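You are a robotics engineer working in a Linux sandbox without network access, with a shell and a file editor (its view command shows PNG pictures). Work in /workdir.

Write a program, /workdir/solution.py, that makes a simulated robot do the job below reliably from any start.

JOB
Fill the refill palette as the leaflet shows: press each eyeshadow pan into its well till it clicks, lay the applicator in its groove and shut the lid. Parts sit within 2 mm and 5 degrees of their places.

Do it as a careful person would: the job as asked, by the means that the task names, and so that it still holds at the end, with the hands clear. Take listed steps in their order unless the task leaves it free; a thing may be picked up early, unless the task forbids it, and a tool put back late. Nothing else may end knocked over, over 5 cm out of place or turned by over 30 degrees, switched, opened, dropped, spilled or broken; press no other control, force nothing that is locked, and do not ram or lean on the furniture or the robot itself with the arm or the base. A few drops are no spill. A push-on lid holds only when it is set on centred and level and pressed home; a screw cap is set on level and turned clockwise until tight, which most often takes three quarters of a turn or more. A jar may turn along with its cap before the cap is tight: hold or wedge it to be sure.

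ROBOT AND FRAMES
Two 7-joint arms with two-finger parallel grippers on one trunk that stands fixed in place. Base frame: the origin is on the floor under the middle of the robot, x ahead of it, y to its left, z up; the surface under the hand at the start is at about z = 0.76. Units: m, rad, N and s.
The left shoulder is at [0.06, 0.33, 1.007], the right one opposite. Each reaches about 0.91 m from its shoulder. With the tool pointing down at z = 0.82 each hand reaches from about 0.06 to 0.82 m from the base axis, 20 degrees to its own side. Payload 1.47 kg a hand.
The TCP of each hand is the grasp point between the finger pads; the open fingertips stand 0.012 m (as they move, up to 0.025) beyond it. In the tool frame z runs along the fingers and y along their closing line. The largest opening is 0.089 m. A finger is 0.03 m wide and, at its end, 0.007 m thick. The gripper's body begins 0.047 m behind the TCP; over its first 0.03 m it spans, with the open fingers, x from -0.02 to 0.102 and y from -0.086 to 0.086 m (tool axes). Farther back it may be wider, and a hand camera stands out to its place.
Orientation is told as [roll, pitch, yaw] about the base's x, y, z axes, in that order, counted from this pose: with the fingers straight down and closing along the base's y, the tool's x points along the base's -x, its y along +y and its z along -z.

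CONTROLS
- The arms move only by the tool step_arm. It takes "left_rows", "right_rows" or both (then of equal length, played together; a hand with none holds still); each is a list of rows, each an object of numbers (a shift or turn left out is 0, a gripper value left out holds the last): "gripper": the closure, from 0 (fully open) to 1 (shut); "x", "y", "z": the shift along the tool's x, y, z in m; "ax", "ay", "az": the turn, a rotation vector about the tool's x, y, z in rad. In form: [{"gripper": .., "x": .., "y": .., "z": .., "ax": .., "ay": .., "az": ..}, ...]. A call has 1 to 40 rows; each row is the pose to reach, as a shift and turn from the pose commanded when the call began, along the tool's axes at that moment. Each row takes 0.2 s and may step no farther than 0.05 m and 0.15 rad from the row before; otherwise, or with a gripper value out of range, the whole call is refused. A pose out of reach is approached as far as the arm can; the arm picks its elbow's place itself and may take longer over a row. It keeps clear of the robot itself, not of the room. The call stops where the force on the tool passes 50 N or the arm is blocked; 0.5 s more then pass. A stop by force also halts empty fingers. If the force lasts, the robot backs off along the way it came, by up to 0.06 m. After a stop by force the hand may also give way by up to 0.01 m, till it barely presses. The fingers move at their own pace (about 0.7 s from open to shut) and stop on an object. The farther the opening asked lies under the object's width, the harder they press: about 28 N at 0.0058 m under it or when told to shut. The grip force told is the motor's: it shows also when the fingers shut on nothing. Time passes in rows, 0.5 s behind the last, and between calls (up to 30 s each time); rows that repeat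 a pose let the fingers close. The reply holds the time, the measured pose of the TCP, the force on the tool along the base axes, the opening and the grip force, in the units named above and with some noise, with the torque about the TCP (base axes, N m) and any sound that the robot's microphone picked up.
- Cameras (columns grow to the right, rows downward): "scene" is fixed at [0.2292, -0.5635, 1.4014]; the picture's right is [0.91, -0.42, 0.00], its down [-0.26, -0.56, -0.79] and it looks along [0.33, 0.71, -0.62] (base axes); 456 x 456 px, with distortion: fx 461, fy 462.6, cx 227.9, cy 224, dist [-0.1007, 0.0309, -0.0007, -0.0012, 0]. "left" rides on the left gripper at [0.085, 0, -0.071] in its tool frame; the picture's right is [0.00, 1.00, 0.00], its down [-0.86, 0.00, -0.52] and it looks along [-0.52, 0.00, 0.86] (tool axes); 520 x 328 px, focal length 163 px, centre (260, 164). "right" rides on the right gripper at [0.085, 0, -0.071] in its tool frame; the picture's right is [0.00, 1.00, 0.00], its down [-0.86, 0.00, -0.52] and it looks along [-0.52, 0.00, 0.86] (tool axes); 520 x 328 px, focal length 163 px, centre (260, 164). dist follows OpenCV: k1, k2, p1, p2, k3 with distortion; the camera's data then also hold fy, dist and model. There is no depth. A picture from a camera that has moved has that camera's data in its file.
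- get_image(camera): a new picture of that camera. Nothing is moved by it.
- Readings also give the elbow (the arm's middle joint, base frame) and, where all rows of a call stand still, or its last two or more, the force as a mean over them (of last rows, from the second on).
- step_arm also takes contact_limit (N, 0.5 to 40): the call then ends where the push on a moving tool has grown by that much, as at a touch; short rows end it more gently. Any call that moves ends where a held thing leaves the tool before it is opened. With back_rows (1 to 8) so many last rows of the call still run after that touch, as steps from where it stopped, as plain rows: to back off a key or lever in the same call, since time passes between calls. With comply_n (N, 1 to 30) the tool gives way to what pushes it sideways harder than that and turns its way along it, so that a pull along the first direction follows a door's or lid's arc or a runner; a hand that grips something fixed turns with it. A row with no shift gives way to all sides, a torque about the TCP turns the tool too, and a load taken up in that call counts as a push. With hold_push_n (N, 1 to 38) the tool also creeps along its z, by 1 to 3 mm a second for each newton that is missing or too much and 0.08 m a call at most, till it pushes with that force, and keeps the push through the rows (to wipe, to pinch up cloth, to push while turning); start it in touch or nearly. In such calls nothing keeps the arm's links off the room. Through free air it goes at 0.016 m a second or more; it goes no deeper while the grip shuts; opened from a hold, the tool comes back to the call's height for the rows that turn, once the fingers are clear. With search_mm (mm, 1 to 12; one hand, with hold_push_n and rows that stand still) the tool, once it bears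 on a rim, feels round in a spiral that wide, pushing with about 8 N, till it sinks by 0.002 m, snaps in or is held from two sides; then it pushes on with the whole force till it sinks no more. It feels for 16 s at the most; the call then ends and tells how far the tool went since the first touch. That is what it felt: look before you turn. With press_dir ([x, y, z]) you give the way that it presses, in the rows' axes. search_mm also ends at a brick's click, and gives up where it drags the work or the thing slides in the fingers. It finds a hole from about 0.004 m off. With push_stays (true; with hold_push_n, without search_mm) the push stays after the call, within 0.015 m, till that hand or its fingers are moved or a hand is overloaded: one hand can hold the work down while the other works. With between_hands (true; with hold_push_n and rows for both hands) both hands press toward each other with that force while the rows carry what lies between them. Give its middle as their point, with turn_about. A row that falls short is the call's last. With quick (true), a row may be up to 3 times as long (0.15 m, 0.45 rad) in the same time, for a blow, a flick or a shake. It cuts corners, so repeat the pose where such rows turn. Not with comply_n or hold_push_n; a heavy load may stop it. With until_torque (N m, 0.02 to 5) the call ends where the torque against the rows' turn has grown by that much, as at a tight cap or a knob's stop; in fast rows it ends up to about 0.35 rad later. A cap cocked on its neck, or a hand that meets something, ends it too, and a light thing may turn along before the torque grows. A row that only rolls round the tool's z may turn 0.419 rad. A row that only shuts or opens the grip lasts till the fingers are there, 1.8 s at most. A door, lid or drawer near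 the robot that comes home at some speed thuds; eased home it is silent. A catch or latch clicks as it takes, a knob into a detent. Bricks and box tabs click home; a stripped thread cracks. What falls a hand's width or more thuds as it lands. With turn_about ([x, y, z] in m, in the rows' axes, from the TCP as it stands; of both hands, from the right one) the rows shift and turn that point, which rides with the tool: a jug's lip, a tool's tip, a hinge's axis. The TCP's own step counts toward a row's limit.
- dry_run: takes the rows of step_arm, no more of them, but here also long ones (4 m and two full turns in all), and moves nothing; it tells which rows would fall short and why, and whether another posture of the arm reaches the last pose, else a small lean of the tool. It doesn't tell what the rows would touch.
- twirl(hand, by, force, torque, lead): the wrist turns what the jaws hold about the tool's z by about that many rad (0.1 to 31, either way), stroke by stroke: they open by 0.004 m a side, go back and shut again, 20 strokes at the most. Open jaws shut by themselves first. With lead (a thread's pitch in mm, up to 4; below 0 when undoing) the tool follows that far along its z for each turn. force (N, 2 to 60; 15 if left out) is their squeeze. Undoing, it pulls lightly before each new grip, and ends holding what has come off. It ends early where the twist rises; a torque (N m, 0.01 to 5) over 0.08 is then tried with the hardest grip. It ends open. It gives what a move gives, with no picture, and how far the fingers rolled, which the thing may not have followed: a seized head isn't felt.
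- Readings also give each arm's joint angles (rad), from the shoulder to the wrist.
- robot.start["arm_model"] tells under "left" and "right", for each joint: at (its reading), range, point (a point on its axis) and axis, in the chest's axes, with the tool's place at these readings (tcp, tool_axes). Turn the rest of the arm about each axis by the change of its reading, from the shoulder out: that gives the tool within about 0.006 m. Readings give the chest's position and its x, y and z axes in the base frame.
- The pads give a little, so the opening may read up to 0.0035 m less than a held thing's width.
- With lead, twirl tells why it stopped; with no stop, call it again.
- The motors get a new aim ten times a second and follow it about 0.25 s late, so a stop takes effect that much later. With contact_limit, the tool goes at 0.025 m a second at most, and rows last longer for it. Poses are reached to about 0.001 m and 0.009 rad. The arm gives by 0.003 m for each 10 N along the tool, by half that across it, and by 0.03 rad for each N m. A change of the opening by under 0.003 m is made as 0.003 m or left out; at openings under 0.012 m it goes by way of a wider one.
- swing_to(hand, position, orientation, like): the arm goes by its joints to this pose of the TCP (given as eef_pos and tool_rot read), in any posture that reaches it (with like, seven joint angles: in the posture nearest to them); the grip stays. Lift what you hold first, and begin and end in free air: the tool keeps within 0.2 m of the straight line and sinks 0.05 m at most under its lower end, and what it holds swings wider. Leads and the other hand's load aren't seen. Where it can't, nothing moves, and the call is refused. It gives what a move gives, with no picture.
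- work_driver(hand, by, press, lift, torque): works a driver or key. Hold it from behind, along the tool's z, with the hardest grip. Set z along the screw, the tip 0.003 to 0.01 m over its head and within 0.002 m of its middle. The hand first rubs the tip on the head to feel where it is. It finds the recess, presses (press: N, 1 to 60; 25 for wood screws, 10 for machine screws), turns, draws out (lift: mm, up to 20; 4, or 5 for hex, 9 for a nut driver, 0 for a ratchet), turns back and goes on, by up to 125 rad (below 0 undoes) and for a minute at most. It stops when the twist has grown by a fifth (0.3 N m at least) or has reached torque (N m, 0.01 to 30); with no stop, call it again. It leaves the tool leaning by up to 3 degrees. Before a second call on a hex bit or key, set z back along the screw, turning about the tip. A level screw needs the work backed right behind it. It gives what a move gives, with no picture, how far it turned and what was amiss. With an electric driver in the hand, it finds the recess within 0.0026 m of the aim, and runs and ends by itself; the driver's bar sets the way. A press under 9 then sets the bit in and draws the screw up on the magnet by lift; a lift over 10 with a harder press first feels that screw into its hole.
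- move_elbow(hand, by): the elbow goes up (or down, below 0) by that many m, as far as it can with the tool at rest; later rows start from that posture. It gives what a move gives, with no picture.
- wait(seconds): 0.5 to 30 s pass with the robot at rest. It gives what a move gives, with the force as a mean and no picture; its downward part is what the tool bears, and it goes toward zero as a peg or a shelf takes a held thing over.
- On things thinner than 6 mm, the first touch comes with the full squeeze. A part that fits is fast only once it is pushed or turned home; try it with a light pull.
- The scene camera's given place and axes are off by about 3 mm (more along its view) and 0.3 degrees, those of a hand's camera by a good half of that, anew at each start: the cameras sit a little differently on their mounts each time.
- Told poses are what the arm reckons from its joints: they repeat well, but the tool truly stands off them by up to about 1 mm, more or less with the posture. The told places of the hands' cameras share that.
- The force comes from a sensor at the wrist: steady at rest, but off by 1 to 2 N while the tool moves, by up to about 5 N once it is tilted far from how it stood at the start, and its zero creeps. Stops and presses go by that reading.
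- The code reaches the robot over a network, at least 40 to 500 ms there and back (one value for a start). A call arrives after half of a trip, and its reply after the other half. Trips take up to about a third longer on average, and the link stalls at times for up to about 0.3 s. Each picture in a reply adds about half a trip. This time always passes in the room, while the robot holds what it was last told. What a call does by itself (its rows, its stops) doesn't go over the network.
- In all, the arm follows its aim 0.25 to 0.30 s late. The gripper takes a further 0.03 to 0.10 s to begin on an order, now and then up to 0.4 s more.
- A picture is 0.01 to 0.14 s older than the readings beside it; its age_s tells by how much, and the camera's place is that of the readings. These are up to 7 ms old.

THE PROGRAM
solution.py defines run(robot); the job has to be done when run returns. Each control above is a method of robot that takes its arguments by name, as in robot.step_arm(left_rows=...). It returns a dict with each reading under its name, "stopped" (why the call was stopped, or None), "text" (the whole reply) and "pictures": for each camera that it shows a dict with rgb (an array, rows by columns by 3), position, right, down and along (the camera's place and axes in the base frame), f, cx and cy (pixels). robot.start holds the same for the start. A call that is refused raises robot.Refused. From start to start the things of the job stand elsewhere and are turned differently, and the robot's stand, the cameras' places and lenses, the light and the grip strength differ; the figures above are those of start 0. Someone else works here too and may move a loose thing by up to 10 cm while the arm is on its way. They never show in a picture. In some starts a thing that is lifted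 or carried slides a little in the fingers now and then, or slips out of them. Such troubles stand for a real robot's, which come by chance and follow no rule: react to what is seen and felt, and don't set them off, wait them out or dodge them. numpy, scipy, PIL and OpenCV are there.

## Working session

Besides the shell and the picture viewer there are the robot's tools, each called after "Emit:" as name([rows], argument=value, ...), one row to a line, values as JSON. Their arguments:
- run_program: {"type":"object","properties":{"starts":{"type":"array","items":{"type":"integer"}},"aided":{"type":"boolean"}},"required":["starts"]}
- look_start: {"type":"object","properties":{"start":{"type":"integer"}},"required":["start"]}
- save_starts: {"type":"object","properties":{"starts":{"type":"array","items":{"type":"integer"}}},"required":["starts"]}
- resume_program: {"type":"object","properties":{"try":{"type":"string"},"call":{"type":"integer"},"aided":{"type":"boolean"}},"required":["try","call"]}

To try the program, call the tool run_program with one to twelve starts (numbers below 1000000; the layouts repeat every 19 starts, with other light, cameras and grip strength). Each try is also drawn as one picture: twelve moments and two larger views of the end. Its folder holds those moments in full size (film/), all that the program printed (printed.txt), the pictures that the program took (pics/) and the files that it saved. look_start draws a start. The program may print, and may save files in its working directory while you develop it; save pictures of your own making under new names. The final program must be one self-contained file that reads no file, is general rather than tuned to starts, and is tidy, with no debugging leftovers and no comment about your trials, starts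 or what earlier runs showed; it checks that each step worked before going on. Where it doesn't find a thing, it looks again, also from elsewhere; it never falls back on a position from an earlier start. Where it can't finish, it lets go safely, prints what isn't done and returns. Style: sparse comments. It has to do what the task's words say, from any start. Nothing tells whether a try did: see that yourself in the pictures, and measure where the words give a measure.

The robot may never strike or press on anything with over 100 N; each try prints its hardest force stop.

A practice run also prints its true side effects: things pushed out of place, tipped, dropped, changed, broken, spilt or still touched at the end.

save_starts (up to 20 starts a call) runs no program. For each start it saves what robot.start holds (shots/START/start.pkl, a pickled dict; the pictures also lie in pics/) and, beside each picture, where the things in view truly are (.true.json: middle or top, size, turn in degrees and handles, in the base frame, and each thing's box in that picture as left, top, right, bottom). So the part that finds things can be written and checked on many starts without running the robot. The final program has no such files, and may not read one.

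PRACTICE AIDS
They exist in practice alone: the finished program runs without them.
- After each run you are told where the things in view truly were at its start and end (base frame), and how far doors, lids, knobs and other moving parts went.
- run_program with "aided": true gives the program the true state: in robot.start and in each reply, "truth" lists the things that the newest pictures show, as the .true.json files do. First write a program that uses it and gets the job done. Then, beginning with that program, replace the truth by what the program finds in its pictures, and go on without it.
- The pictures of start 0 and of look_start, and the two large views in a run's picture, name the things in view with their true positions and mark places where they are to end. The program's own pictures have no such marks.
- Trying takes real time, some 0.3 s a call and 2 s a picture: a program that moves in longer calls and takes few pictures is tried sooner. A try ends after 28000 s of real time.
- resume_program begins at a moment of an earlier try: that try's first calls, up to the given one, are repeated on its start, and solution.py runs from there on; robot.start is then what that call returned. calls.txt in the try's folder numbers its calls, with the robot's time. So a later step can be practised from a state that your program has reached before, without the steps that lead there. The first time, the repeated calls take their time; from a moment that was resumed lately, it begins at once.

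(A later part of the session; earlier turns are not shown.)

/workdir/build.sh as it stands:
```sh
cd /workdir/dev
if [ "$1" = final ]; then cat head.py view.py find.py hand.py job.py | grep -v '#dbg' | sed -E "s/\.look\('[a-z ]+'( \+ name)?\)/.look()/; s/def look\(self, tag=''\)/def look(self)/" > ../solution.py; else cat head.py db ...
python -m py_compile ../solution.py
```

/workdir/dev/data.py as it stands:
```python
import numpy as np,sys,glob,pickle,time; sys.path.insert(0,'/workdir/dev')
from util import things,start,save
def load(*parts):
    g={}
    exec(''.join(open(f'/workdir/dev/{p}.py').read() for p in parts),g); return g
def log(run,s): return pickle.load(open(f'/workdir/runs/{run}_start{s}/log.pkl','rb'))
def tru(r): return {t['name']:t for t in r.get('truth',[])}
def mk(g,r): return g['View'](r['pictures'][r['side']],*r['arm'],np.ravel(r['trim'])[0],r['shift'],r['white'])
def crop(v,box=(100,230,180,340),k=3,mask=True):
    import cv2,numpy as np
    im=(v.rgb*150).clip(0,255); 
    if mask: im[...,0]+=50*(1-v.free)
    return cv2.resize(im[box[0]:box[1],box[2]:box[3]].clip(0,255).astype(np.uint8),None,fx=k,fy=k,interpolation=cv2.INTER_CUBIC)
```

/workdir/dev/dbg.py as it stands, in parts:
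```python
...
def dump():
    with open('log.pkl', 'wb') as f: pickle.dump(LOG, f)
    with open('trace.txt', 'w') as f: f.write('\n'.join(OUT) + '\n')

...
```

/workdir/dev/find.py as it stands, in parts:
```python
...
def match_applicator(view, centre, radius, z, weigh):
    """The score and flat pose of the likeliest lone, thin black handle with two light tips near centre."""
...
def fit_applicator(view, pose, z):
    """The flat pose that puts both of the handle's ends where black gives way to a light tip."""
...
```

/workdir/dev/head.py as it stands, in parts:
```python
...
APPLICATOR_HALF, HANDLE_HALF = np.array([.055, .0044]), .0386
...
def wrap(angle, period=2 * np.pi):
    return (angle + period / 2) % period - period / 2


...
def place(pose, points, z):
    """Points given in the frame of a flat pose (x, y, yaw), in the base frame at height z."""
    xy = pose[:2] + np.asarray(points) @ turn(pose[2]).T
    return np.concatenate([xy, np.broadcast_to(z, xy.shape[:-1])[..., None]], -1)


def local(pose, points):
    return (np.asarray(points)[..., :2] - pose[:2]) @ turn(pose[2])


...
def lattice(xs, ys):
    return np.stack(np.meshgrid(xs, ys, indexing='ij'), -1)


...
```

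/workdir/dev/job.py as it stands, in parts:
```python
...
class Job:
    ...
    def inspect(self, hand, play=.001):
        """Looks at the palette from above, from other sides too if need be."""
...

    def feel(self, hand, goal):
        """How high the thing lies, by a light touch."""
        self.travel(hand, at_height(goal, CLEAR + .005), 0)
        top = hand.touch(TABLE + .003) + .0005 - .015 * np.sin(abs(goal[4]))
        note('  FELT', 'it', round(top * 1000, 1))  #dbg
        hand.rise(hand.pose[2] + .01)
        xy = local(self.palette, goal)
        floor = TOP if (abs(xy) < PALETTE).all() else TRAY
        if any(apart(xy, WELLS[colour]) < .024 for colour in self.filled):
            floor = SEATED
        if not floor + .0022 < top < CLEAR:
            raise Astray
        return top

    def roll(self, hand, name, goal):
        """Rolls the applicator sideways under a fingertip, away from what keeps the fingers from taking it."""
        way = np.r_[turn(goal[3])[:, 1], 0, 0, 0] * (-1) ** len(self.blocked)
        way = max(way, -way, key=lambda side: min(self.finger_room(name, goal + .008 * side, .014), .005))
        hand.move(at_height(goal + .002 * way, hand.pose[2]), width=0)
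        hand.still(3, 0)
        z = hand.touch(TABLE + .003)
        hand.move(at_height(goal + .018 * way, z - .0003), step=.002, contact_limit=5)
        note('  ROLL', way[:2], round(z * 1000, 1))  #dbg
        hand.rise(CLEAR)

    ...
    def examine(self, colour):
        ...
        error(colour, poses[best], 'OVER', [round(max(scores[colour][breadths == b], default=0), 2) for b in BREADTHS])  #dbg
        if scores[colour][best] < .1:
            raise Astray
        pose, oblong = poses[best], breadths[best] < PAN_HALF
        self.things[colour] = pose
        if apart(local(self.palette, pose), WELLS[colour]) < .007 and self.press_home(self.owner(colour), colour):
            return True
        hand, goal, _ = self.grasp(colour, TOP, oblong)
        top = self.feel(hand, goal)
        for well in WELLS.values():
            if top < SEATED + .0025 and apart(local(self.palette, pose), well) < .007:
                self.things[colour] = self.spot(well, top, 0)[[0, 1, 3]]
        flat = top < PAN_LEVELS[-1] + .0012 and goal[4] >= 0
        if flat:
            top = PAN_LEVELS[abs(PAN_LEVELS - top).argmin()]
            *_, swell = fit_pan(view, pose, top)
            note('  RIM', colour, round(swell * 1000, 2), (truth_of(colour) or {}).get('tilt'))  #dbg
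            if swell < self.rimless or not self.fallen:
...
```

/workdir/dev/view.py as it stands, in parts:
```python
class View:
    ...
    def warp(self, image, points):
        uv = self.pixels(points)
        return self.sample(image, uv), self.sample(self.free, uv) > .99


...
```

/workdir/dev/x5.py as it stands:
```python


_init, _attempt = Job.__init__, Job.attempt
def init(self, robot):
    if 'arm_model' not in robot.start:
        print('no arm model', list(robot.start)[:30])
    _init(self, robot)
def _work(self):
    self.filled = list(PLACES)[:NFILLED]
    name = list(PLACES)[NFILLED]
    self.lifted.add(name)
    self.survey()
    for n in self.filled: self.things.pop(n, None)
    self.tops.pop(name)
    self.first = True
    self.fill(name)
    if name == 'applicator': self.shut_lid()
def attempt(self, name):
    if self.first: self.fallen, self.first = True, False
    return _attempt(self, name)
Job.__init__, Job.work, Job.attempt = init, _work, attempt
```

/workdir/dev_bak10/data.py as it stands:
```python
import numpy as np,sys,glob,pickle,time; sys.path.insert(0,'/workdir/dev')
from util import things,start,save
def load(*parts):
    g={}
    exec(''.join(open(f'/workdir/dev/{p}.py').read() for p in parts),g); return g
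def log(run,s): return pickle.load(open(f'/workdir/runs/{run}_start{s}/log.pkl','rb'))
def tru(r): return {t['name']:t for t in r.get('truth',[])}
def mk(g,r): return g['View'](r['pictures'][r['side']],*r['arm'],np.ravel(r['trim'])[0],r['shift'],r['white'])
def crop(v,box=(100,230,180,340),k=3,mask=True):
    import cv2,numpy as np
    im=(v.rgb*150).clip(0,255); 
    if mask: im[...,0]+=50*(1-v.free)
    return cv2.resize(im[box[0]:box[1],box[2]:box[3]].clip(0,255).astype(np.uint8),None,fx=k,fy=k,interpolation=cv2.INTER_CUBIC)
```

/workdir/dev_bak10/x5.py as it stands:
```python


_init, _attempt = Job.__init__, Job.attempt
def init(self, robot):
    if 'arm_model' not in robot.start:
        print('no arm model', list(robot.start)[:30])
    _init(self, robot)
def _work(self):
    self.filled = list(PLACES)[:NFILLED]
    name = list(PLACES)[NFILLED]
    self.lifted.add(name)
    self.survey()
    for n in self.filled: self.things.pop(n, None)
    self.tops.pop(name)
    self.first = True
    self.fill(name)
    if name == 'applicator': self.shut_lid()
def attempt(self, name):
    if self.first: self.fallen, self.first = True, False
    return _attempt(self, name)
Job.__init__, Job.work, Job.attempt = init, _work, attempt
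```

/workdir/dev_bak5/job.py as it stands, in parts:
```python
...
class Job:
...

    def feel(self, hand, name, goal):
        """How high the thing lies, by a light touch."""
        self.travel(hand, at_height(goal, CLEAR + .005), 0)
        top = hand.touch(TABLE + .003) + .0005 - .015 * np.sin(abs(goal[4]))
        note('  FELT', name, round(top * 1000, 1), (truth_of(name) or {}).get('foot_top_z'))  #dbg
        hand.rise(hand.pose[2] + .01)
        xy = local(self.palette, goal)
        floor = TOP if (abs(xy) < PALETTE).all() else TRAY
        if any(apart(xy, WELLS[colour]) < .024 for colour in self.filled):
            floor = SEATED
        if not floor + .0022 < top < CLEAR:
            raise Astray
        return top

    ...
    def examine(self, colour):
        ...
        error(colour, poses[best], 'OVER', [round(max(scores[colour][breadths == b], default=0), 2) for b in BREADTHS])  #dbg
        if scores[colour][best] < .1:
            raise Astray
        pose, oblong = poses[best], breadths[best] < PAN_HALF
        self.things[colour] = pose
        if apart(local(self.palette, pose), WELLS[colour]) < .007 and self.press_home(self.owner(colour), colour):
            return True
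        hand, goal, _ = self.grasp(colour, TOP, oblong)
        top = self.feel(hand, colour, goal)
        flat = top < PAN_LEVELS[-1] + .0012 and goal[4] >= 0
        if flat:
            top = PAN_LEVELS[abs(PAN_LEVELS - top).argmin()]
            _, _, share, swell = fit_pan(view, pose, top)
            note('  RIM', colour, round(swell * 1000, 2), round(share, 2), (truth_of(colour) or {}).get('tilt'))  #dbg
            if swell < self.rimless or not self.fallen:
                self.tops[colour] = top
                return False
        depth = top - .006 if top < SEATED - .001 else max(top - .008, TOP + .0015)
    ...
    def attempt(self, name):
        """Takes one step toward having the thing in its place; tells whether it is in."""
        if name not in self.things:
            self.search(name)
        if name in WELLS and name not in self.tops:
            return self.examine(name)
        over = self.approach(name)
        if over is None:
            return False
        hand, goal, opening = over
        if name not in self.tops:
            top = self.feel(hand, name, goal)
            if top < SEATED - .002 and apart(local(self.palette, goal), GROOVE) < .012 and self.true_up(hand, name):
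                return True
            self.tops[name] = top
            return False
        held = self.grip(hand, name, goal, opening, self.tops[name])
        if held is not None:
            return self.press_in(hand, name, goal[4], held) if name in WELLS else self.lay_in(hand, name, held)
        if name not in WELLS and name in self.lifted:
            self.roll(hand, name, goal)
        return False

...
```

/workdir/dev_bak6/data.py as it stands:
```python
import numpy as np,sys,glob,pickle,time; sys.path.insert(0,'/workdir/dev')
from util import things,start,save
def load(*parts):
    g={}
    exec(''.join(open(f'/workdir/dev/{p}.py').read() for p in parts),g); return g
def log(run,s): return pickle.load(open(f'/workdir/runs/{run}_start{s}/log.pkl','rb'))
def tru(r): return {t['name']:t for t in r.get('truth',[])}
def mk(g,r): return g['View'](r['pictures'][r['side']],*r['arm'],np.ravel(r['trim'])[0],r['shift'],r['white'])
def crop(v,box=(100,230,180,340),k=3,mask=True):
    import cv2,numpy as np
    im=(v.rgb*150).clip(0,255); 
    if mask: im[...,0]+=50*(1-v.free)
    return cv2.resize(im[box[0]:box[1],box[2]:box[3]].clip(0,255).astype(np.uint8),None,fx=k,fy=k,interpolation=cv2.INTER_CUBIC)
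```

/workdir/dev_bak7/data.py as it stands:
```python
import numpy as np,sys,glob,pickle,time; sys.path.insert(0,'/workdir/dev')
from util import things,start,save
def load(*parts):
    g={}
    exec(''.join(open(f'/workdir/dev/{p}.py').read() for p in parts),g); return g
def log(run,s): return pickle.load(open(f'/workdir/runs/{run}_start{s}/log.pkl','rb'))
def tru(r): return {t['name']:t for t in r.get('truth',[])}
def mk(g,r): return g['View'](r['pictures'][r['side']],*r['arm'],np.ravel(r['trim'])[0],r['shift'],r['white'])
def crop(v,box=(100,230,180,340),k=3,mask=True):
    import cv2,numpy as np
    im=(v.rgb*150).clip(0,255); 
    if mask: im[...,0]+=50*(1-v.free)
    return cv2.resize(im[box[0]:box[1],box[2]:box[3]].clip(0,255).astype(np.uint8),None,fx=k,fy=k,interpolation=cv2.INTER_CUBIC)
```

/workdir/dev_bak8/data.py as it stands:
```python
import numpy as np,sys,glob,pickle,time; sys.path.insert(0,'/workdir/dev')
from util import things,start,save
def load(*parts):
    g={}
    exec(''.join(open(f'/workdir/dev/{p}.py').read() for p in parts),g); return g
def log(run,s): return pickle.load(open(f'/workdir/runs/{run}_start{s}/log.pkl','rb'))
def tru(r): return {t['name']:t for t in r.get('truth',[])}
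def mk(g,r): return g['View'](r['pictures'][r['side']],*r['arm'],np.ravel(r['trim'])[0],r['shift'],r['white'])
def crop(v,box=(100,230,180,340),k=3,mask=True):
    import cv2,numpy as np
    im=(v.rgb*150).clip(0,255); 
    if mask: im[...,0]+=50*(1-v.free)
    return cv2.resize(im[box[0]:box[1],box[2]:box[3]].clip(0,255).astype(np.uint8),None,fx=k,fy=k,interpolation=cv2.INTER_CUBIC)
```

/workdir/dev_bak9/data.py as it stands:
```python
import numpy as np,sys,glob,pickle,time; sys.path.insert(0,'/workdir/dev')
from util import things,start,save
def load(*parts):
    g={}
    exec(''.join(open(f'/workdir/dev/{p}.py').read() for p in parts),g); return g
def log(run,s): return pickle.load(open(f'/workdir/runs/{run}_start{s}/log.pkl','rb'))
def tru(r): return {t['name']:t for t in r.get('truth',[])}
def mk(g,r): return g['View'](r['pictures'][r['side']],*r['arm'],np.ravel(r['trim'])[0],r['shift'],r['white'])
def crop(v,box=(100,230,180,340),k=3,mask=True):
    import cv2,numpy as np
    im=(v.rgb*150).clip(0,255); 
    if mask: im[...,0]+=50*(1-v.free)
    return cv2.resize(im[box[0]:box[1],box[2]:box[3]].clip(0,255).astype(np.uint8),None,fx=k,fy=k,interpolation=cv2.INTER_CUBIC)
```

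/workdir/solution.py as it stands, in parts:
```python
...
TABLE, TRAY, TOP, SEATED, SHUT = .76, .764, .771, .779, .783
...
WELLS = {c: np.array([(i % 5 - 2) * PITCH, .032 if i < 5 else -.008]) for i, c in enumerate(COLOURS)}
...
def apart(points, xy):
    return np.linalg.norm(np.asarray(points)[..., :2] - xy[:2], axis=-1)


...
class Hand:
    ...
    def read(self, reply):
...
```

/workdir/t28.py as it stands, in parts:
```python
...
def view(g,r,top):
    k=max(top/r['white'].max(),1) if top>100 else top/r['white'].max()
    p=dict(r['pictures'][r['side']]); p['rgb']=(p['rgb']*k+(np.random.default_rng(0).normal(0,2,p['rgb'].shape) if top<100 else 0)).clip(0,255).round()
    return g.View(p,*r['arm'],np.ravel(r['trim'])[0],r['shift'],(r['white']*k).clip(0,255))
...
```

```bash
cd /workdir && cat > t45.py <<'E'
import sys; sys.path.insert(0,'dev')
from data import *
G=load('head','view','find','hand')
globals().update({k:v for k,v in G.items() if not k.startswith('__') and k not in('log',)})
A=pickle.load(open('v/appl3.pkl','rb'))
def fit2(view, pose, z, W=float(sys.argv[1]) if len(sys.argv)>1 else .03):
    step = .00025
    points = place(pose, lattice(np.arange(-280, 281) * step, np.arange(-44, 45) * step), z + .0028)
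    gray, seen = view.warp(view.gray, points)
    across = gaussian_filter1d(np.log(gray + .15), 10, axis=1)
    rise = sum(sigma * gaussian_filter1d(across, sigma, axis=0, order=1) for sigma in (4, 12))
    rise *= cv2.erode(seen.astype(np.uint8), np.ones((25, 9)))
    half = round(HANDLE_HALF / step)
    aside = abs(np.arange(-44, 45)) * 1e-4
    ahead, behind = rise[200 + half:361 + half] - aside, -rise[200 - half:361 - half] - aside
    i = (ahead.max(1) + behind.max(1)).argmax()
    a, b = points[200 + i + half, ahead[i].argmax()], points[200 + i - half, behind[i].argmax()]
    return np.r_[(a + b)[:2] / 2, np.arctan2(*(a - b)[1::-1])]
import os
if not os.path.exists('v/appl3m.pkl'):
    M=[]
    for d,k,tag,t,r in A:
        v=mk(G,r); z=t['centre'][2]
        M.append(match_applicator(v,np.array(t['centre'][:2]),.03,z,lambda p,n:1))
    pickle.dump(M,open('v/appl3m.pkl','wb'))
M=pickle.load(open('v/appl3m.pkl','rb'))
E=[]
for (d,k,tag,t,r),(s,p) in zip(A,M):
    v=mk(G,r); z=t['centre'][2]; tp=np.r_[t['centre'][:2],np.radians(t['yaw'])]
    row=[]
    for q in (p,fit_applicator(v,p,z)):
        row+=[*local(tp,q)*1000,wrap(np.degrees(q[2])-t['yaw'],180)]
    E.append(row)
    if abs(row[4])>2 or abs(row[5])>2.5 or abs(row[3])>3: print(d,k,tag,round(s,2),np.round(row,1),z,t.get('tilt'))
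print(np.percentile(abs(np.array(E)),[50,90],axis=0).round(2))
E
time python t45.py
```

```text
036_start104 152 above applicator 0.53 [-7.5 -3.   0.  -3.3 -1.1 -0.6] 0.764 0
043_start230 46 above applicator 0.49 [-6.  -1.4 -1.  -3.2  0.6 -0.6] 0.775 0
058_start6001 109 above applicator 0.6 [-4.5 -0.1  1.  -4.  -0.1 -0.1] 0.77 140
058_start6005 76 above applicator 0.24 [ -5.6  25.   82.  -10.5  34.   74.8] 0.775 0
058_start6005 78 above applicator 0.27 [ -6.2  20.6  82.  -10.5  33.8  74.8] 0.775 0
058_start6005 79 above applicator 0.23 [ -5.8  23.5  82.  -10.3  33.8  74.4] 0.775 0
058_start6013 97 above applicator 0.46 [ 1.5 -4.5  0.   2.2 -3.1 -0.2] 0.775 0
058_start6013 102 above applicator 0.44 [ 1.5 -4.5  0.   2.5 -2.9 -0.2] 0.775 0
058_start6013 128 hover 0.37 [  1.5  -3.    0.   -5.3 -12.6   2. ] 0.775 0
058_start6013 130 hover 0.25 [ 24.6  -8.   -8.   31.9 -17.4  -3.9] 0.775 0
058_start6013 134 hover 0.45 [ -0.   -3.    0.   -5.3 -12.    3. ] 0.775 0
[[1.53 1.45 2.   1.   0.42 0.38]
 [4.52 3.   3.   2.25 1.18 1.07]]
real	0m29.029s
user	0m28.360s
sys	0m0.245s
```

```bash
cd /workdir && cat > t46.py <<'E'
import sys; sys.path.insert(0,'dev')
from data import *
G=load('head','view','find','hand')
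globals().update({k:v for k,v in G.items() if not k.startswith('__') and k not in('log',)})
A=pickle.load(open('v/appl3.pkl','rb'))
def fit2(view, pose, z, W):
    step, reach = .00025, np.arange(-44, 45)
    points = place(pose, lattice(np.arange(-280, 281) * step, reach * step), z + .0028)
    gray, seen = view.warp(view.gray, points)
    across = gaussian_filter1d(np.log(gray + .15), 10, axis=1)
    rise = sum(sigma * gaussian_filter1d(across, sigma, axis=0, order=1) for sigma in (4, 12))
    rise *= cv2.erode(seen.astype(np.uint8), np.ones((25, 9)))
    half = round(HANDLE_HALF / step)
    aside = abs(reach) * 1e-4
    ahead, behind = rise[200 + half:361 + half] - aside, -rise[200 - half:361 - half] - aside
    both = ahead[:, :, None] + behind[:, None] - W * np.subtract.outer(reach, reach) ** 2
    i, j, k = np.unravel_index(both.argmax(), both.shape)
    a, b = points[200 + i + half, j], points[200 + i - half, k]
    return np.r_[(a + b)[:2] / 2, np.arctan2(*(a - b)[1::-1])], both.max()
M=pickle.load(open('v/appl3m.pkl','rb'))
rng=np.random.default_rng(0)
V=[mk(G,a[4]) for a in A]
P=[[p+np.r_[rng.uniform(-1,1,2)*.0015,rng.uniform(-1,1)*.03] for _ in range(5)] for s,p in M]
for W in (0,1e-5,3e-5,1e-4,2e-4):
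    E=[];bad=[];S=[]
    for (d,k,tag,t,r),ps,v in zip(A,P,V):
        if '6005' in d: continue
        z=t['centre'][2]; tp=np.r_[t['centre'][:2],np.radians(t['yaw'])]
        for p in ps:
            q,s=fit2(v,p,z,W); S.append(s); e=[*local(tp,q)*1000,wrap(np.degrees(q[2])-t['yaw'],180)]; E.append(e)
            if abs(e[1])>3.6 or abs(e[2])>3: bad.append((d[-4:],k,*np.round(e,1).tolist()))
    print(W,np.percentile(abs(np.array(E)),[50,90],axis=0).round(2).tolist(),np.median(S),len(bad),bad[:14])
E
time python t46.py
```

```text
0 [[0.96, 0.42, 0.38], [2.23, 1.15, 1.03]] 1.111046646118164 18 [('rt43', 63, -25.0, -5.6, -5.5), ('rt43', 63, -25.1, -5.6, -5.6), ('rt43', 63, -25.3, -5.6, -5.6), ('6013', 128, -5.4, -13.3, 0.6), ('6013', 128, -5.2, -13.2, 3.3), ('6013', 128, -5.4, -12.3, 1.2), ('6013', 128, -5.3, -13.4, 3.3), ('6013', 128, -5.3, -13.5, 3.7), ('6013', 130, 31.8, -16.5, -2.4), ('6013', 130, 31.8, -17.9, -3.7), ('6013', 130, 31.9, -17.3, -4.6), ('6013', 130, 31.7, -17.6, -4.0), ('6013', 130, 31.8, -16.4, -1.8), ('6013', 134, -5.3, -12.1, 3.1)]
1e-05 [[0.97, 0.41, 0.38], [2.24, 1.15, 1.05]] 1.1106866461181641 20 [('rt43', 63, -25.1, 3.3, 7.4), ('rt43', 63, -25.1, -6.0, -4.7), ('rt43', 63, -25.3, -5.8, -4.5), ('rt43', 63, -24.9, 3.2, 7.6), ('rt53', 137, -0.6, -2.6, -3.1), ('6013', 128, -5.4, -13.3, 0.6), ('6013', 128, -5.2, -13.2, 3.3), ('6013', 128, -5.4, -12.3, 1.2), ('6013', 128, -5.3, -13.5, 3.1), ('6013', 128, -5.3, -13.4, 3.5), ('6013', 130, 31.7, -16.9, -2.9), ('6013', 130, 31.9, -18.8, -5.3), ('6013', 130, 31.8, -17.6, -4.9), ('6013', 130, 31.8, -18.5, -5.3)]
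3e-05 [[0.98, 0.42, 0.4], [2.25, 1.13, 1.09]] 1.109344558544159 22 [('rt43', 63, -25.1, 3.3, 7.4), ('rt43', 63, -25.3, 3.4, 7.3), ('rt43', 63, -25.2, 3.6, 7.5), ('rt43', 63, -24.9, 3.1, 7.8), ('rt53', 137, -1.9, -8.2, -10.7), ('rt53', 137, -2.0, -8.7, -12.3), ('rt53', 137, -1.8, -7.8, -11.2), ('6013', 128, -5.4, -13.3, 0.6), ('6013', 128, -5.2, -13.2, 2.9), ('6013', 128, -5.4, -12.5, 1.0), ('6013', 128, -5.3, -13.4, 2.9), ('6013', 128, -5.3, -13.4, 3.2), ('6013', 130, 31.9, -17.7, -4.4), ('6013', 130, 31.8, -19.3, -6.4)]
0.0001 [[0.99, 0.41, 0.47], [2.26, 1.09, 1.26]] 1.1045773387908937 26 [('rt43', 63, -25.1, 3.3, 7.4), ('rt43', 63, -24.7, 3.3, 7.6), ('rt43', 63, -25.3, 3.7, 6.9), ('rt43', 63, -25.2, 4.1, 6.7), ('rt43', 63, -24.9, 3.1, 7.8), ('rt53', 137, -1.9, -8.3, -10.9), ('rt53', 137, -2.0, -8.8, -12.5), ('rt53', 137, -1.5, -6.3, -8.8), ('rt53', 137, -1.8, -7.8, -11.2), ('rt53', 137, -1.7, -7.8, -11.1), ('t104', 153, -2.5, -1.6, -3.1), ('6013', 128, -5.4, -13.3, 0.6), ('6013', 128, -5.2, -13.1, 2.4), ('6013', 128, -5.4, -12.8, 0.4)]
0.0002 [[0.99, 0.41, 0.58], [2.27, 1.1, 1.47]] 1.0983325381278992 29 [('rt30', 52, -0.4, 4.5, 6.5), ('rt43', 63, -25.1, 3.3, 7.4), ('rt43', 63, -24.7, 3.4, 7.4), ('rt43', 63, -25.3, 3.7, 6.5), ('rt43', 63, -25.3, 4.4, 6.4), ('rt43', 63, -24.9, 2.9, 7.9), ('rt53', 137, -2.0, -8.5, -11.1), ('rt53', 137, -2.0, -9.0, -12.7), ('rt53', 137, -1.5, -6.4, -9.0), ('rt53', 137, -1.8, -8.0, -11.4), ('rt53', 137, -1.7, -7.8, -11.1), ('t104', 153, -3.1, -5.6, -8.4), ('t104', 153, -2.6, -1.4, -3.5), ('t104', 153, -2.6, -2.1, -4.2)]
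real	1m10.871s
user	0m57.098s
sys	0m12.180s
```

```bash
cd /workdir && cp -r dev dev_bak11 && python - <<'E'
from ed import sub
import inspect; print(inspect.getsource(sub))
E
python - <<'E'
import re
p='/workdir/dev/job.py'; s=open(p).read()
s=s.replace('''    def feel(self, hand, goal):
        """How high''','''    def feel(self, hand, name, goal):
        """How high''')
s=s.replace('''        if any(apart(xy, WELLS[colour]) < .024 for colour in self.filled):
            floor = SEATED''','''        if any(apart(xy, WELLS[colour]) < (.024 if name in WELLS else .011) for colour in self.filled):
            floor = SEATED''')
s=s.replace("top = self.feel(hand, goal)\n        for well","top = self.feel(hand, colour, goal)\n        for well")
s=s.replace("top = self.feel(hand, goal)\n            if top","top = self.feel(hand, name, goal)\n            if top")
open(p,'w').write(s)
E
grep -n "feel(" dev/job.py; sh build.sh; (echo; echo NFILLED = 10; cat dev/x5.py) >> solution.py
```

```text
def sub(path, pairs):
    s=open(path).read()
    for a,b in pairs:
        if isinstance(a,tuple):
            i=s.index(a[0]); j=s.index(a[1],i); s=s[:i]+b+s[j:]
        else:
            assert s.count(a)==1,(path,s.count(a),a)
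            s=s.replace(a,b)
    open(path,'w').write(s)

422:    def feel(self, hand, name, goal):
473:        top = self.feel(hand, colour, goal)
614:            top = self.feel(hand, name, goal)
```

Emit:
resume_program(try="058_start6013", call=421, aided=true)

```text
start 6013: the program ran to its end; ended at 1357 s after 220 calls; force stops 0; side effects: none; picture: runs/059_start6013/film.png
truly, at the start (base frame, m): refill palette middle [0.609, 0.023, 0.765], turned 0.0 degrees; eyeshadow applicator middle [0.619, 0.274, 0.775], turned -105.0 degrees; cream eyeshadow pan middle [0.69, -0.197, 0.77], turned -95.0 degrees; yellow eyeshadow pan middle [0.671, 0.291, 0.77], turned -95.0 degrees; orange eyeshadow pan middle [0.632, -0.218, 0.77], turned -102.0 degrees; red eyeshadow pan middle [0.73, 0.3, 0.77], turned -116.0 degrees; pink eyeshadow pan middle [0.682, -0.251, 0.77], turned -88.0 degrees; green eyeshadow pan middle [0.699, -0.142, 0.77], turned -102.0 degrees; teal eyeshadow pan middle [0.716, 0.247, 0.77], turned -109.0 degrees; blue eyeshadow pan middle [0.642, -0.159, 0.77], turned -109.0 degrees; purple eyeshadow pan middle [0.656, 0.233, 0.77], turned -116.0 degrees; brown eyeshadow pan middle [0.701, 0.194, 0.77], turned -102.0 degrees; little powder bowl middle [0.66, 0.51, 0.776], turned -90.0 degrees; refill palette lid middle [0.61, 0.103, 0.823], turned to 105.0 degrees (shut 0.0, open 105.0); right refill tray middle [0.643, -0.189, 0.765], turned -99.0 degrees
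truly, at the end (base frame, m): refill palette middle [0.567, 0.025, 0.765], turned -2.0 degrees; eyeshadow applicator middle [0.567, -0.018, 0.77], turned 178.0 degrees; cream eyeshadow pan middle [0.495, 0.06, 0.773], turned -92.0 degrees; yellow eyeshadow pan middle [0.532, 0.058, 0.773], turned -3.0 degrees; orange eyeshadow pan middle [0.569, 0.057, 0.773], turned -92.0 degrees; red eyeshadow pan middle [0.606, 0.055, 0.773], turned 178.0 degrees; pink eyeshadow pan middle [0.643, 0.054, 0.773], turned -92.0 degrees; green eyeshadow pan middle [0.493, 0.02, 0.773], turned -92.0 degrees; teal eyeshadow pan middle [0.53, 0.018, 0.773], turned -92.0 degrees; blue eyeshadow pan middle [0.567, 0.017, 0.773], turned -92.0 degrees; purple eyeshadow pan middle [0.604, 0.015, 0.773], turned -92.0 degrees; brown eyeshadow pan middle [0.641, 0.014, 0.773], turned -92.0 degrees; stopwatch lanyard middle [0.624, -0.41, 0.762]; stopwatch lanyard middle [0.629, -0.402, 0.763]; whistle middle [0.639, -0.366, 0.769], turned -100.0 degrees; stopwatch lanyard middle [0.633, -0.339, 0.763]
truly, parts that move: refill palette lid turns from 0 (shut) to 105 (open) degrees: 105 at the start, -0 to 105 on the way, -0 at the end
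All pans and the applicator are in, and the lid is shut.
```

```bash
cd /workdir; grep -v "^    [lr] t" runs/059_start6013/trace.txt | cut -c1-150 | sed -n '/== applicator/,$p'
```

```text
== applicator
  look 6 above applicator side 0.9
  found applicator [543.8   1.2   8.9] err [-3.2  7.2  8.9] 0.41
  FELT it 780.6
  look 7 above applicator side 0.7
  found applicator [547.8  -5.4  -0.2] err [ 0.8  0.6 -0.2] 0.45
  MISSED applicator 0.7 0.0
  ROLL [-0. -1.] 779.3
  look 8 above applicator side 0.9
  found applicator [542.   -5.2  -0.4] err [-5.   1.8  0.6] 0.38
  FELT it 780.7
  look 9 above applicator side 0.9
  found applicator [543.8  -5.2 179.5] err [-3.2  1.8  0.5] 0.38
  MISSED applicator 0.2 0.0
  ROLL [-0. -1.] 780.2
  look 10 above applicator side 0.9
  found applicator [542.6  -8.1 179.2] err [-4.4  0.9  1.2] 0.38
  FELT it 780.6
  look 11 above applicator side 0.9
  found applicator [544.1  -8.1 179. ] err [-2.9  0.9  1. ] 0.35
  MISSED applicator 0.1 0.0
  ROLL [-0. -1.] 780.3
  look 12 above applicator side 0.9
  found applicator [ 541.4   -9.2 -179.2] err [-5.6 -0.2  2.9] 0.36
  FELT it 780.8
  look 13 above applicator side 0.9
  found applicator [543.9  -7.9 178.1] err [-3.1  1.1  0.1] 0.34
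  MISSED applicator 0.2 0.0
  ROLL [-0. -1.] 780.3
  look 14 above applicator side 0.9
  found applicator [542.2  -7.  177.7] err [-4.8  2.  -0.3] 0.36
  FELT it 780.9
  look 15 above applicator side 0.9
  found applicator [ 543.1   -9.1 -179.9] err [-3.9 -0.1  2.1] 0.37
  MISSED applicator 0.5 0.0
  ROLL [ 0. -1.] 780.5
  look 16 above applicator side 0.8
  found applicator [ 542.1   -9.3 -179.7] err [-4.9 -0.3  3.3] 0.33
  FELT it 780.8
  look 17 above applicator side 0.8
  found applicator [544.   -8.3 178.3] err [-3.   0.7  1.3] 0.35
  MISSED applicator 0.6 0.0
  ROLL [-0. -1.] 780.4
  look 18 above applicator side 0.7
  found applicator [543.1  -7.7 177.6] err [-4.9  2.3  0.6] 0.35
  FELT it 780.9
  look 19 above applicator side 0.8
  found applicator [544.6  -7.8 177.4] err [-3.4  1.2  0.4] 0.35
  MISSED applicator 0.5 0.0
  ROLL [-0. -1.] 780.3
  look 20 above applicator side 0.8
  found applicator [542.8  -9.8 179.8] err [-5.2  0.2  2.8] 0.36
  FELT it 780.9
  look 21 above applicator side 0.8
  found applicator [545.   -8.2 177. ] err [-4.   1.8  0. ] 0.35
  MISSED applicator 0.3 0.0
  ROLL [-0.1 -1. ] 780.6
  look 22 above applicator side 0.7
  found applicator [542.5 -10.1 179.8] err [-5.5 -0.1  2.8] 0.36
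  FELT it 780.9
  look 23 above applicator side 0.7
  found applicator [544.8  -9.1 176.9] err [-3.2  0.9  0.9] 0.31
  MISSED applicator 1.6 0.0
  ROLL [-0.1 -1. ] 780.3
  look 24 above applicator side 0.7
  found applicator [543.1  -8.6 177.2] err [-4.9  1.4  1.2] 0.33
  FELT it 780.6
  look 25 above applicator side 0.7
  found applicator [544.8  -8.7 177. ] err [-3.2  1.3  1. ] 0.36
  MISSED applicator -0.2 0.0
  ROLL [-0.1 -1. ] 780.5
  look 26 above applicator side 0.7
  TRUTH eyeshadow applicator [0.548, -0.01, 0.775] -> [0.548, -0.017, 0.773] 177.0 90 
  found applicator [ 544.   -12.9 -179.6] err [-4.   4.1  3.5] 0.56
  FELT it 779.6
  look 27 above applicator side 0.7
  found applicator [541.7 -17.  179.7] err [-6.3 -0.   2.7] 0.52
  look 28 gripped applicator side 0.7
  HELD applicator [-0.6 -0.  -5.7]
  ROUTE 0 0
  look 29 hover side 0.7
  found palette [564.9  26.4 358.2] err [-2.1  1.4  0.2] 595 299 0.96 -2.9
  INHAND applicator [-6.9 -1.5  1.7] tilt 94
  look 30 hover side 0.7
  found palette [564.6  26.1 358.1] err [-2.4  1.1  0.1] 723 392 0.97 -3.5
  found applicator [567.7 -16.4 177.5] err [-2.3  1.6 -0.5] 0.51
  SEAT applicator [ 4.5 -0.9] 0.773 90
  LIES 4.5 -0.4
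  NUDGE 772.6 [-0.1 -0. ] 0.579 [60.7]
  look 31 hover side 0.7
  TRUTH eyeshadow applicator [0.57, -0.018, 0.773] -> [0.563, -0.018, 0.77] 178.0 90 
  found palette [564.7  26.3 358.2] err [-2.3  1.3  0.1] 717 401 0.96 -3.3
  found applicator [559.6 -16.1 177.7] err [-3.4  1.9 -0.3] 0.52
  SEAT applicator [-2.5 -1.1] 0.77 90
  LIES -3.8 -0.5
  NUDGE 772.6 [ 0.1 -0.1] 0.466 [60.7]
  look 32 hover side 0.7
  TRUTH eyeshadow applicator [0.563, -0.018, 0.77] -> [0.567, -0.018, 0.77] 178.0 90 
  found palette [565.   26.6 358.2] err [-2.   1.6  0.1] 728 401 0.95 -3.4
  found applicator [564.1 -15.8 177.7] err [-2.9  2.2 -0.3] 0.56
  SEAT applicator [ 1.5 -1. ] 0.77 90
  LIES 0.5 -0.4
  SUNK 775.5
  look 33 seated applicator side 0.7
  found palette [564.9  26.2 358.2] err [-2.1  1.2  0.1] 692 378 0.97 -3.4
  SEAT applicator [ 1.5 -1. ] 0.77 90
== lid
  lid by left -0.035 0 0.035
  look 34 hover side 0.7
  found palette [567.9  25.8 357.8] err [ 0.9  0.8 -0.3] 585 392 0.87 -1.0
  look 35 lid side 0.7
  TRUTH refill palette lid [0.571, 0.105, 0.823] -> [0.568, 0.03, 0.799] None None 18.5
  LID 0.7837000999998667 ['click']
  look 36 shut side 0.7
  TRUTH refill palette lid [0.568, 0.03, 0.799] -> [0.567, 0.024, 0.781] None None -0.0
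```

```bash
cd /workdir && grep -B7 -A1 "ROLL" runs/059_start6013/trace.txt | cut -c1-230 | head -40; grep -l ROLL runs/*/trace.txt; grep -h -B3 -A8 "ROLL" $(grep -l ROLL runs/*/trace.txt | grep -v 059) | grep -E "ROLL|TRUTH|found app" | cut -c1-160 | head -50
```

```text
    l t1055.4 n5 [548.2  -5.2 779.9] y-0.2 l-0.1 j[0.2 0.6 0.4]2.34 f[0.2 0.2 0.1] w24.1 {'contact_limit': 3} stopped in row 5 (left hand): the force on the tool changed by as much as was asked; the commanded pose now lies on the 
  MISSED applicator 0.7 0.0
    l t1056.8 n4 [548.4  -5.6 800.6] y-0.3 l-0.1 j[0.2 0.6 0.4]2.35 f[ 0.3 -0.5 -0.4] w24.1  
    l t1057.8 n2 [547.5  -6.9 800.1] y-0.3 l-0.1 j[0.2 0.6 0.4]2.35 f[ 0.4 -0.5 -0.5] w0.0  
    l t1059.0 n3 [547.5  -6.9 800.2] y-0.3 l-0.1 j[0.2 0.6 0.4]2.35 f[ 0.4 -0.2 -0.4] w0.0  
    l t1061.2 n11 [548.4  -7.1 779.3] y-0.3 l-0.1 j[0.2 0.6 0.4]2.34 f[ 0.6 -0.5  0.2] w0.0 {'contact_limit': 3} stopped in row 8 (left hand): the force on the tool changed by as much as was asked; the commanded pose now lies on t
    l t1063.8 n10 [547.2 -23.1 779.1] y-0.3 l-0.1 j[0.3 0.7 0.4]2.31 f[0.2 0.  0. ] w0.0 {'contact_limit': 5} 
  ROLL [-0. -1.] 779.3
    l t1065.5 n5 [546.7 -22.8 815.2] y-0.3 l-0.1 j[0.3 0.6 0.5]2.33 f[ 0.6 -0.3 -0.3] w0.0  
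--
    r t1084.0 n5 [544.1  -5.3 780.5] y359.4 l-0.4 j[ 0.6  0.6 -0. ]-2.56 f[-0.1 -0.1 -0.2] w13.9 {'contact_limit': 3} stopped in row 4 (right hand): the force on the tool changed by as much as was asked; the commanded pose now lie
  MISSED applicator 0.2 0.0
    r t1085.4 n4 [543.6  -5.5 800.8] y359.4 l-0.0 j[ 0.6  0.5 -0. ]-2.55 f[ 0.   0.1 -0.5] w13.9  
    r t1086.4 n2 [544.1  -6.2 800.8] y359.9 l-0.3 j[ 0.6  0.5 -0. ]-2.57 f[ 0.  -0.1 -0.4] w0.0  
    r t1087.7 n3 [544.2  -6.3 800.8] y359.9 l-0.3 j[ 0.6  0.5 -0. ]-2.57 f[ 0.  -0.1 -0.2] w0.0  
    r t1089.8 n11 [544.1  -7.1 780.2] y359.9 l0.0 j[ 0.6  0.6 -0. ]-2.56 f[ 0.  -0.1  0.1] w0.0 {'contact_limit': 3} stopped in row 7 (right hand): the force on the tool changed by as much as was asked; the commanded pose now lies
    r t1092.4 n10 [543.8 -22.9 780.3] y359.6 l-0.1 j[ 0.6  0.5 -0. ]-2.58 f[ 0.1  0.2 -0.6] w0.0 {'contact_limit': 5} 
  ROLL [-0. -1.] 780.2
    r t1094.0 n5 [543.2 -23.4 814.8] y359.6 l-0.1 j[ 0.6  0.5 -0. ]-2.58 f[ 0.1 -0.2 -0.6] w0.0  
--
    r t1105.1 n5 [544.5  -8.  780.5] y359.2 l-0.1 j[0.6 0.6 0. ]-2.54 f[ 0.3 -0.3 -0.5] w13.9 {'contact_limit': 3} stopped in row 4 (right hand): the force on the tool changed by as much as was asked; the commanded pose now lies o
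  MISSED applicator 0.1 0.0
    r t1106.5 n4 [543.7  -8.3 800. ] y359.2 l-0.1 j[0.6 0.5 0. ]-2.53 f[ 0.2  0.2 -0.6] w13.9  
    r t1107.5 n2 [545.   -9.8 800.1] y359.2 l-0.1 j[0.6 0.5 0. ]-2.54 f[ 0.6  0.1 -0.7] w0.0  
    r t1108.7 n3 [544.9  -9.8 800.1] y359.2 l-0.1 j[0.6 0.5 0. ]-2.54 f[ 0.7  0.  -0.7] w0.0  
    r t1110.8 n11 [544.1 -10.2 780.3] y359.2 l-0.1 j[0.6 0.6 0. ]-2.53 f[ 0.3 -0.2  0.3] w0.0 {'contact_limit': 3} stopped in row 8 (right hand): the force on the tool changed by as much as was asked; the commanded pose now lies o
    r t1113.3 n9 [544.1 -25.9 780.2] y359.0 l0.1 j[0.5 0.5 0. ]-2.56 f[ 0.2  0.  -0.5] w0.0 {'contact_limit': 5} 
  ROLL [-0. -1.] 780.3
    r t1114.9 n5 [544.3 -26.1 814.5] y359.0 l0.1 j[0.5 0.5 0. ]-2.55 f[ 0.2  0.4 -0.5] w0.0  
--
    r t1125.9 n5 [544.   -7.7 780.6] y358.3 l-0.4 j[0.5 0.6 0.1]-2.50 f[ 0.3  0.  -0.1] w24.1 {'contact_limit': 3} stopped in row 4 (right hand): the force on the tool changed by as much as was asked; the commanded pose now lies o
  MISSED applicator 0.2 0.0
    r t1127.3 n4 [543.6  -7.9 800.7] y358.3 l-0.4 j[0.5 0.5 0.1]-2.50 f[ 0.3 -0.1 -0.7] w24.1  
    r t1128.4 n2 [543.8  -9.9 801. ] y358.3 l0.3 j[0.5 0.5 0.1]-2.50 f[-0.2  0.1 -0.4] w0.0  
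    r t1129.6 n3 [543.9  -9.9 800.9] y358.3 l0.3 j[0.5 0.5 0.1]-2.50 f[-0.1  0.2 -0.2] w0.0  
    r t1131.6 n11 [543.8  -9.6 780.3] y358.3 l0.3 j[0.5 0.6 0.1]-2.49 f[ 0.4  0.  -0.3] w0.0 {'contact_limit': 3} stopped in row 7 (right hand): the force on the tool changed by as much as was asked; the commanded pose now lies on
    r t1134.3 n10 [543.1 -26.  779.7] y358.3 l0.3 j[0.5 0.5 0.1]-2.52 f[ 0.  -0.1 -0.8] w0.0 {'contact_limit': 5} 
  ROLL [-0. -1.] 780.3
    r t1135.9 n5 [543.8 -26.2 815.2] y358.3 l-0.3 j[0.5 0.5 0.1]-2.52 f[-0.1  0.1 -0.8] w0.0  
--
runs/025_start55/trace.txt
runs/036_start104/trace.txt
runs/058_start6006/trace.txt
runs/059_start6013/trace.txt
  ROLL [-0.4  0.9] 779.0
  TRUTH eyeshadow applicator [0.56, 0.114, 0.775] -> [0.557, 0.118, 0.775] -153.0 135 
  found applicator [554.  116.6  26.7] err [-3.  -1.4 -0.3] 0.58
  ROLL [-0.5  0.9] 779.3
  found applicator [552.7 120.3  27. ] err [-2.3 -0.7 -0. ] 0.56
  ROLL [-0. -1.] 768.3
  TRUTH eyeshadow applicator [0.547, -0.037, 0.764] -> [0.547, -0.042, 0.764] 179.0 0 
  found applicator [544.2 -38.3   2.2] err [-2.8  3.7  3.2] 0.47
  ROLL [ 0.9 -0.3] 779.2
  TRUTH eyeshadow applicator [0.597, 0.054, 0.775] -> [0.601, 0.053, 0.775] 70.0 90 
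  found applicator [599.3  50.5  69.3] err [-1.7 -2.5 -0.7] 0.64
  ROLL [ 0.9 -0.3] 779.3
  TRUTH eyeshadow applicator [0.601, 0.053, 0.775] -> [0.61, 0.05, 0.775] 70.0 45 
  TRUTH refill palette lid [0.463, 0.104, 0.824] -> [0.463, 0.104, 0.824] None None 103.8
  found applicator [607.7  49.9  72.4] err [-2.3 -0.1  2.4] 0.54
```

```bash
cd /workdir && sed -i 's/goal + .018 \* way, z - .0003)/goal + .018 * way, z - .0012)/' dev/job.py && sh build.sh; (echo; echo NFILLED = 10; cat dev/x5.py) >> solution.py
```

```text
(no output)
```

Emit:
resume_program(try="058_start6013", call=421, aided=true)

```text
start 6013: the program ran to its end; ended at 1157 s after 87 calls; force stops 0; side effects: none; picture: runs/060_start6013/film.png
truly, at the start (base frame, m): refill palette middle [0.609, 0.023, 0.765], turned 0.0 degrees; eyeshadow applicator middle [0.619, 0.274, 0.775], turned -105.0 degrees; cream eyeshadow pan middle [0.69, -0.197, 0.77], turned -95.0 degrees; yellow eyeshadow pan middle [0.671, 0.291, 0.77], turned -95.0 degrees; orange eyeshadow pan middle [0.632, -0.218, 0.77], turned -102.0 degrees; red eyeshadow pan middle [0.73, 0.3, 0.77], turned -116.0 degrees; pink eyeshadow pan middle [0.682, -0.251, 0.77], turned -88.0 degrees; green eyeshadow pan middle [0.699, -0.142, 0.77], turned -102.0 degrees; teal eyeshadow pan middle [0.716, 0.247, 0.77], turned -109.0 degrees; blue eyeshadow pan middle [0.642, -0.159, 0.77], turned -109.0 degrees; purple eyeshadow pan middle [0.656, 0.233, 0.77], turned -116.0 degrees; brown eyeshadow pan middle [0.701, 0.194, 0.77], turned -102.0 degrees; little powder bowl middle [0.66, 0.51, 0.776], turned -90.0 degrees; refill palette lid middle [0.61, 0.103, 0.823], turned to 105.0 degrees (shut 0.0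, open 105.0); right refill tray middle [0.643, -0.189, 0.765], turned -99.0 degrees
truly, at the end (base frame, m): refill palette middle [0.568, 0.025, 0.765], turned -2.0 degrees; eyeshadow applicator middle [0.568, -0.016, 0.77], turned 178.0 degrees; cream eyeshadow pan middle [0.495, 0.06, 0.773], turned -92.0 degrees; yellow eyeshadow pan middle [0.532, 0.059, 0.773], turned -2.0 degrees; orange eyeshadow pan middle [0.569, 0.057, 0.773], turned -92.0 degrees; red eyeshadow pan middle [0.606, 0.056, 0.773], turned 178.0 degrees; pink eyeshadow pan middle [0.643, 0.054, 0.773], turned -92.0 degrees; green eyeshadow pan middle [0.493, 0.02, 0.773], turned -92.0 degrees; teal eyeshadow pan middle [0.53, 0.019, 0.773], turned -92.0 degrees; blue eyeshadow pan middle [0.567, 0.017, 0.773], turned -92.0 degrees; purple eyeshadow pan middle [0.604, 0.016, 0.773], turned -92.0 degrees; brown eyeshadow pan middle [0.641, 0.014, 0.773], turned -92.0 degrees; stopwatch lanyard middle [0.624, -0.41, 0.762]; stopwatch lanyard middle [0.629, -0.402, 0.763]; whistle middle [0.639, -0.366, 0.769], turned -100.0 degrees; stopwatch lanyard middle [0.633, -0.339, 0.763]
truly, parts that move: refill palette lid turns from 0 (shut) to 105 (open) degrees: 105 at the start, -0 to 105 on the way, -0 at the end
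All pans and the applicator are in, and the lid is shut.
```

```bash
cd /workdir; grep -v "^    [lr] t" runs/060_start6013/trace.txt | cut -c1-150 | sed -n '/== applicator/,$p'
```

```text
== applicator
  look 6 above applicator side 1.1
  found applicator [544.    1.7   9.2] err [-3.   7.7  9.2] 0.47
  FELT it 780.7
  look 7 above applicator side 0.8
  found applicator [547.5  -4.9   1.3] err [0.5 2.1 1.3] 0.42
  MISSED applicator 0.9 0.0
  ROLL [ 0. -1.] 779.1
  look 8 above applicator side 1.0
  found applicator [541.  -13.2   7. ] err [-7.  -3.2  7. ] 0.46
  FELT it 780.8
  look 9 above applicator side 1.0
  found applicator [ 544.3   -9.7 -179.2] err [-3.7  0.3  0.8] 0.34
  MISSED applicator 1.0 0.0
  ROLL [ 0. -1.] 780.3
  look 10 above applicator side 0.9
  found applicator [541.  -13.5   2.4] err [-6.  -0.5  2.4] 0.53
  FELT it 780.6
  look 11 above applicator side 1.0
  found applicator [542.8 -12.9   0.6] err [-4.2  1.1  0.6] 0.43
  look 12 gripped applicator side 0.9
  HELD applicator [ 0.1 -0.  -6.9]
  ROUTE 0 0
  look 13 hover side 0.9
  found palette [564.9  26.4  -1.9] err [-2.1  1.4  0.1] 588 295 0.95 -2.8
  INHAND applicator [-4.4 -1.8  0.5] tilt 92
  look 14 hover side 0.8
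  found palette [564.8  26.8  -1.8] err [-3.2  1.8  0.2] 741 394 0.94 -3.1
  found applicator [564.8 -15.1 178.1] err [-3.2  0.9  0. ] 0.55
  SEAT applicator [1.4 1. ] 0.77 90
  LIES 1.3 0.1
  SUNK 775.2
  look 15 seated applicator side 0.8
  found palette [564.9  26.8  -1.8] err [-3.1  1.8  0.2] 708 378 0.97 -3.3
  SEAT applicator [1.4 1. ] 0.77 90
== lid
  lid by left -0.035 0 0.035
  look 16 hover side 0.8
  found palette [568.4  26.1  -2. ] err [0.4 1.1 0. ] 591 401 0.88 -0.2
  look 17 lid side 0.7
  TRUTH refill palette lid [0.571, 0.105, 0.823] -> [0.568, 0.031, 0.798] None None 17.9
  LID 0.7836006624962573 ['click']
  look 18 shut side 0.6
  TRUTH refill palette lid [0.568, 0.031, 0.798] -> [0.568, 0.025, 0.781] None None -0.0
```

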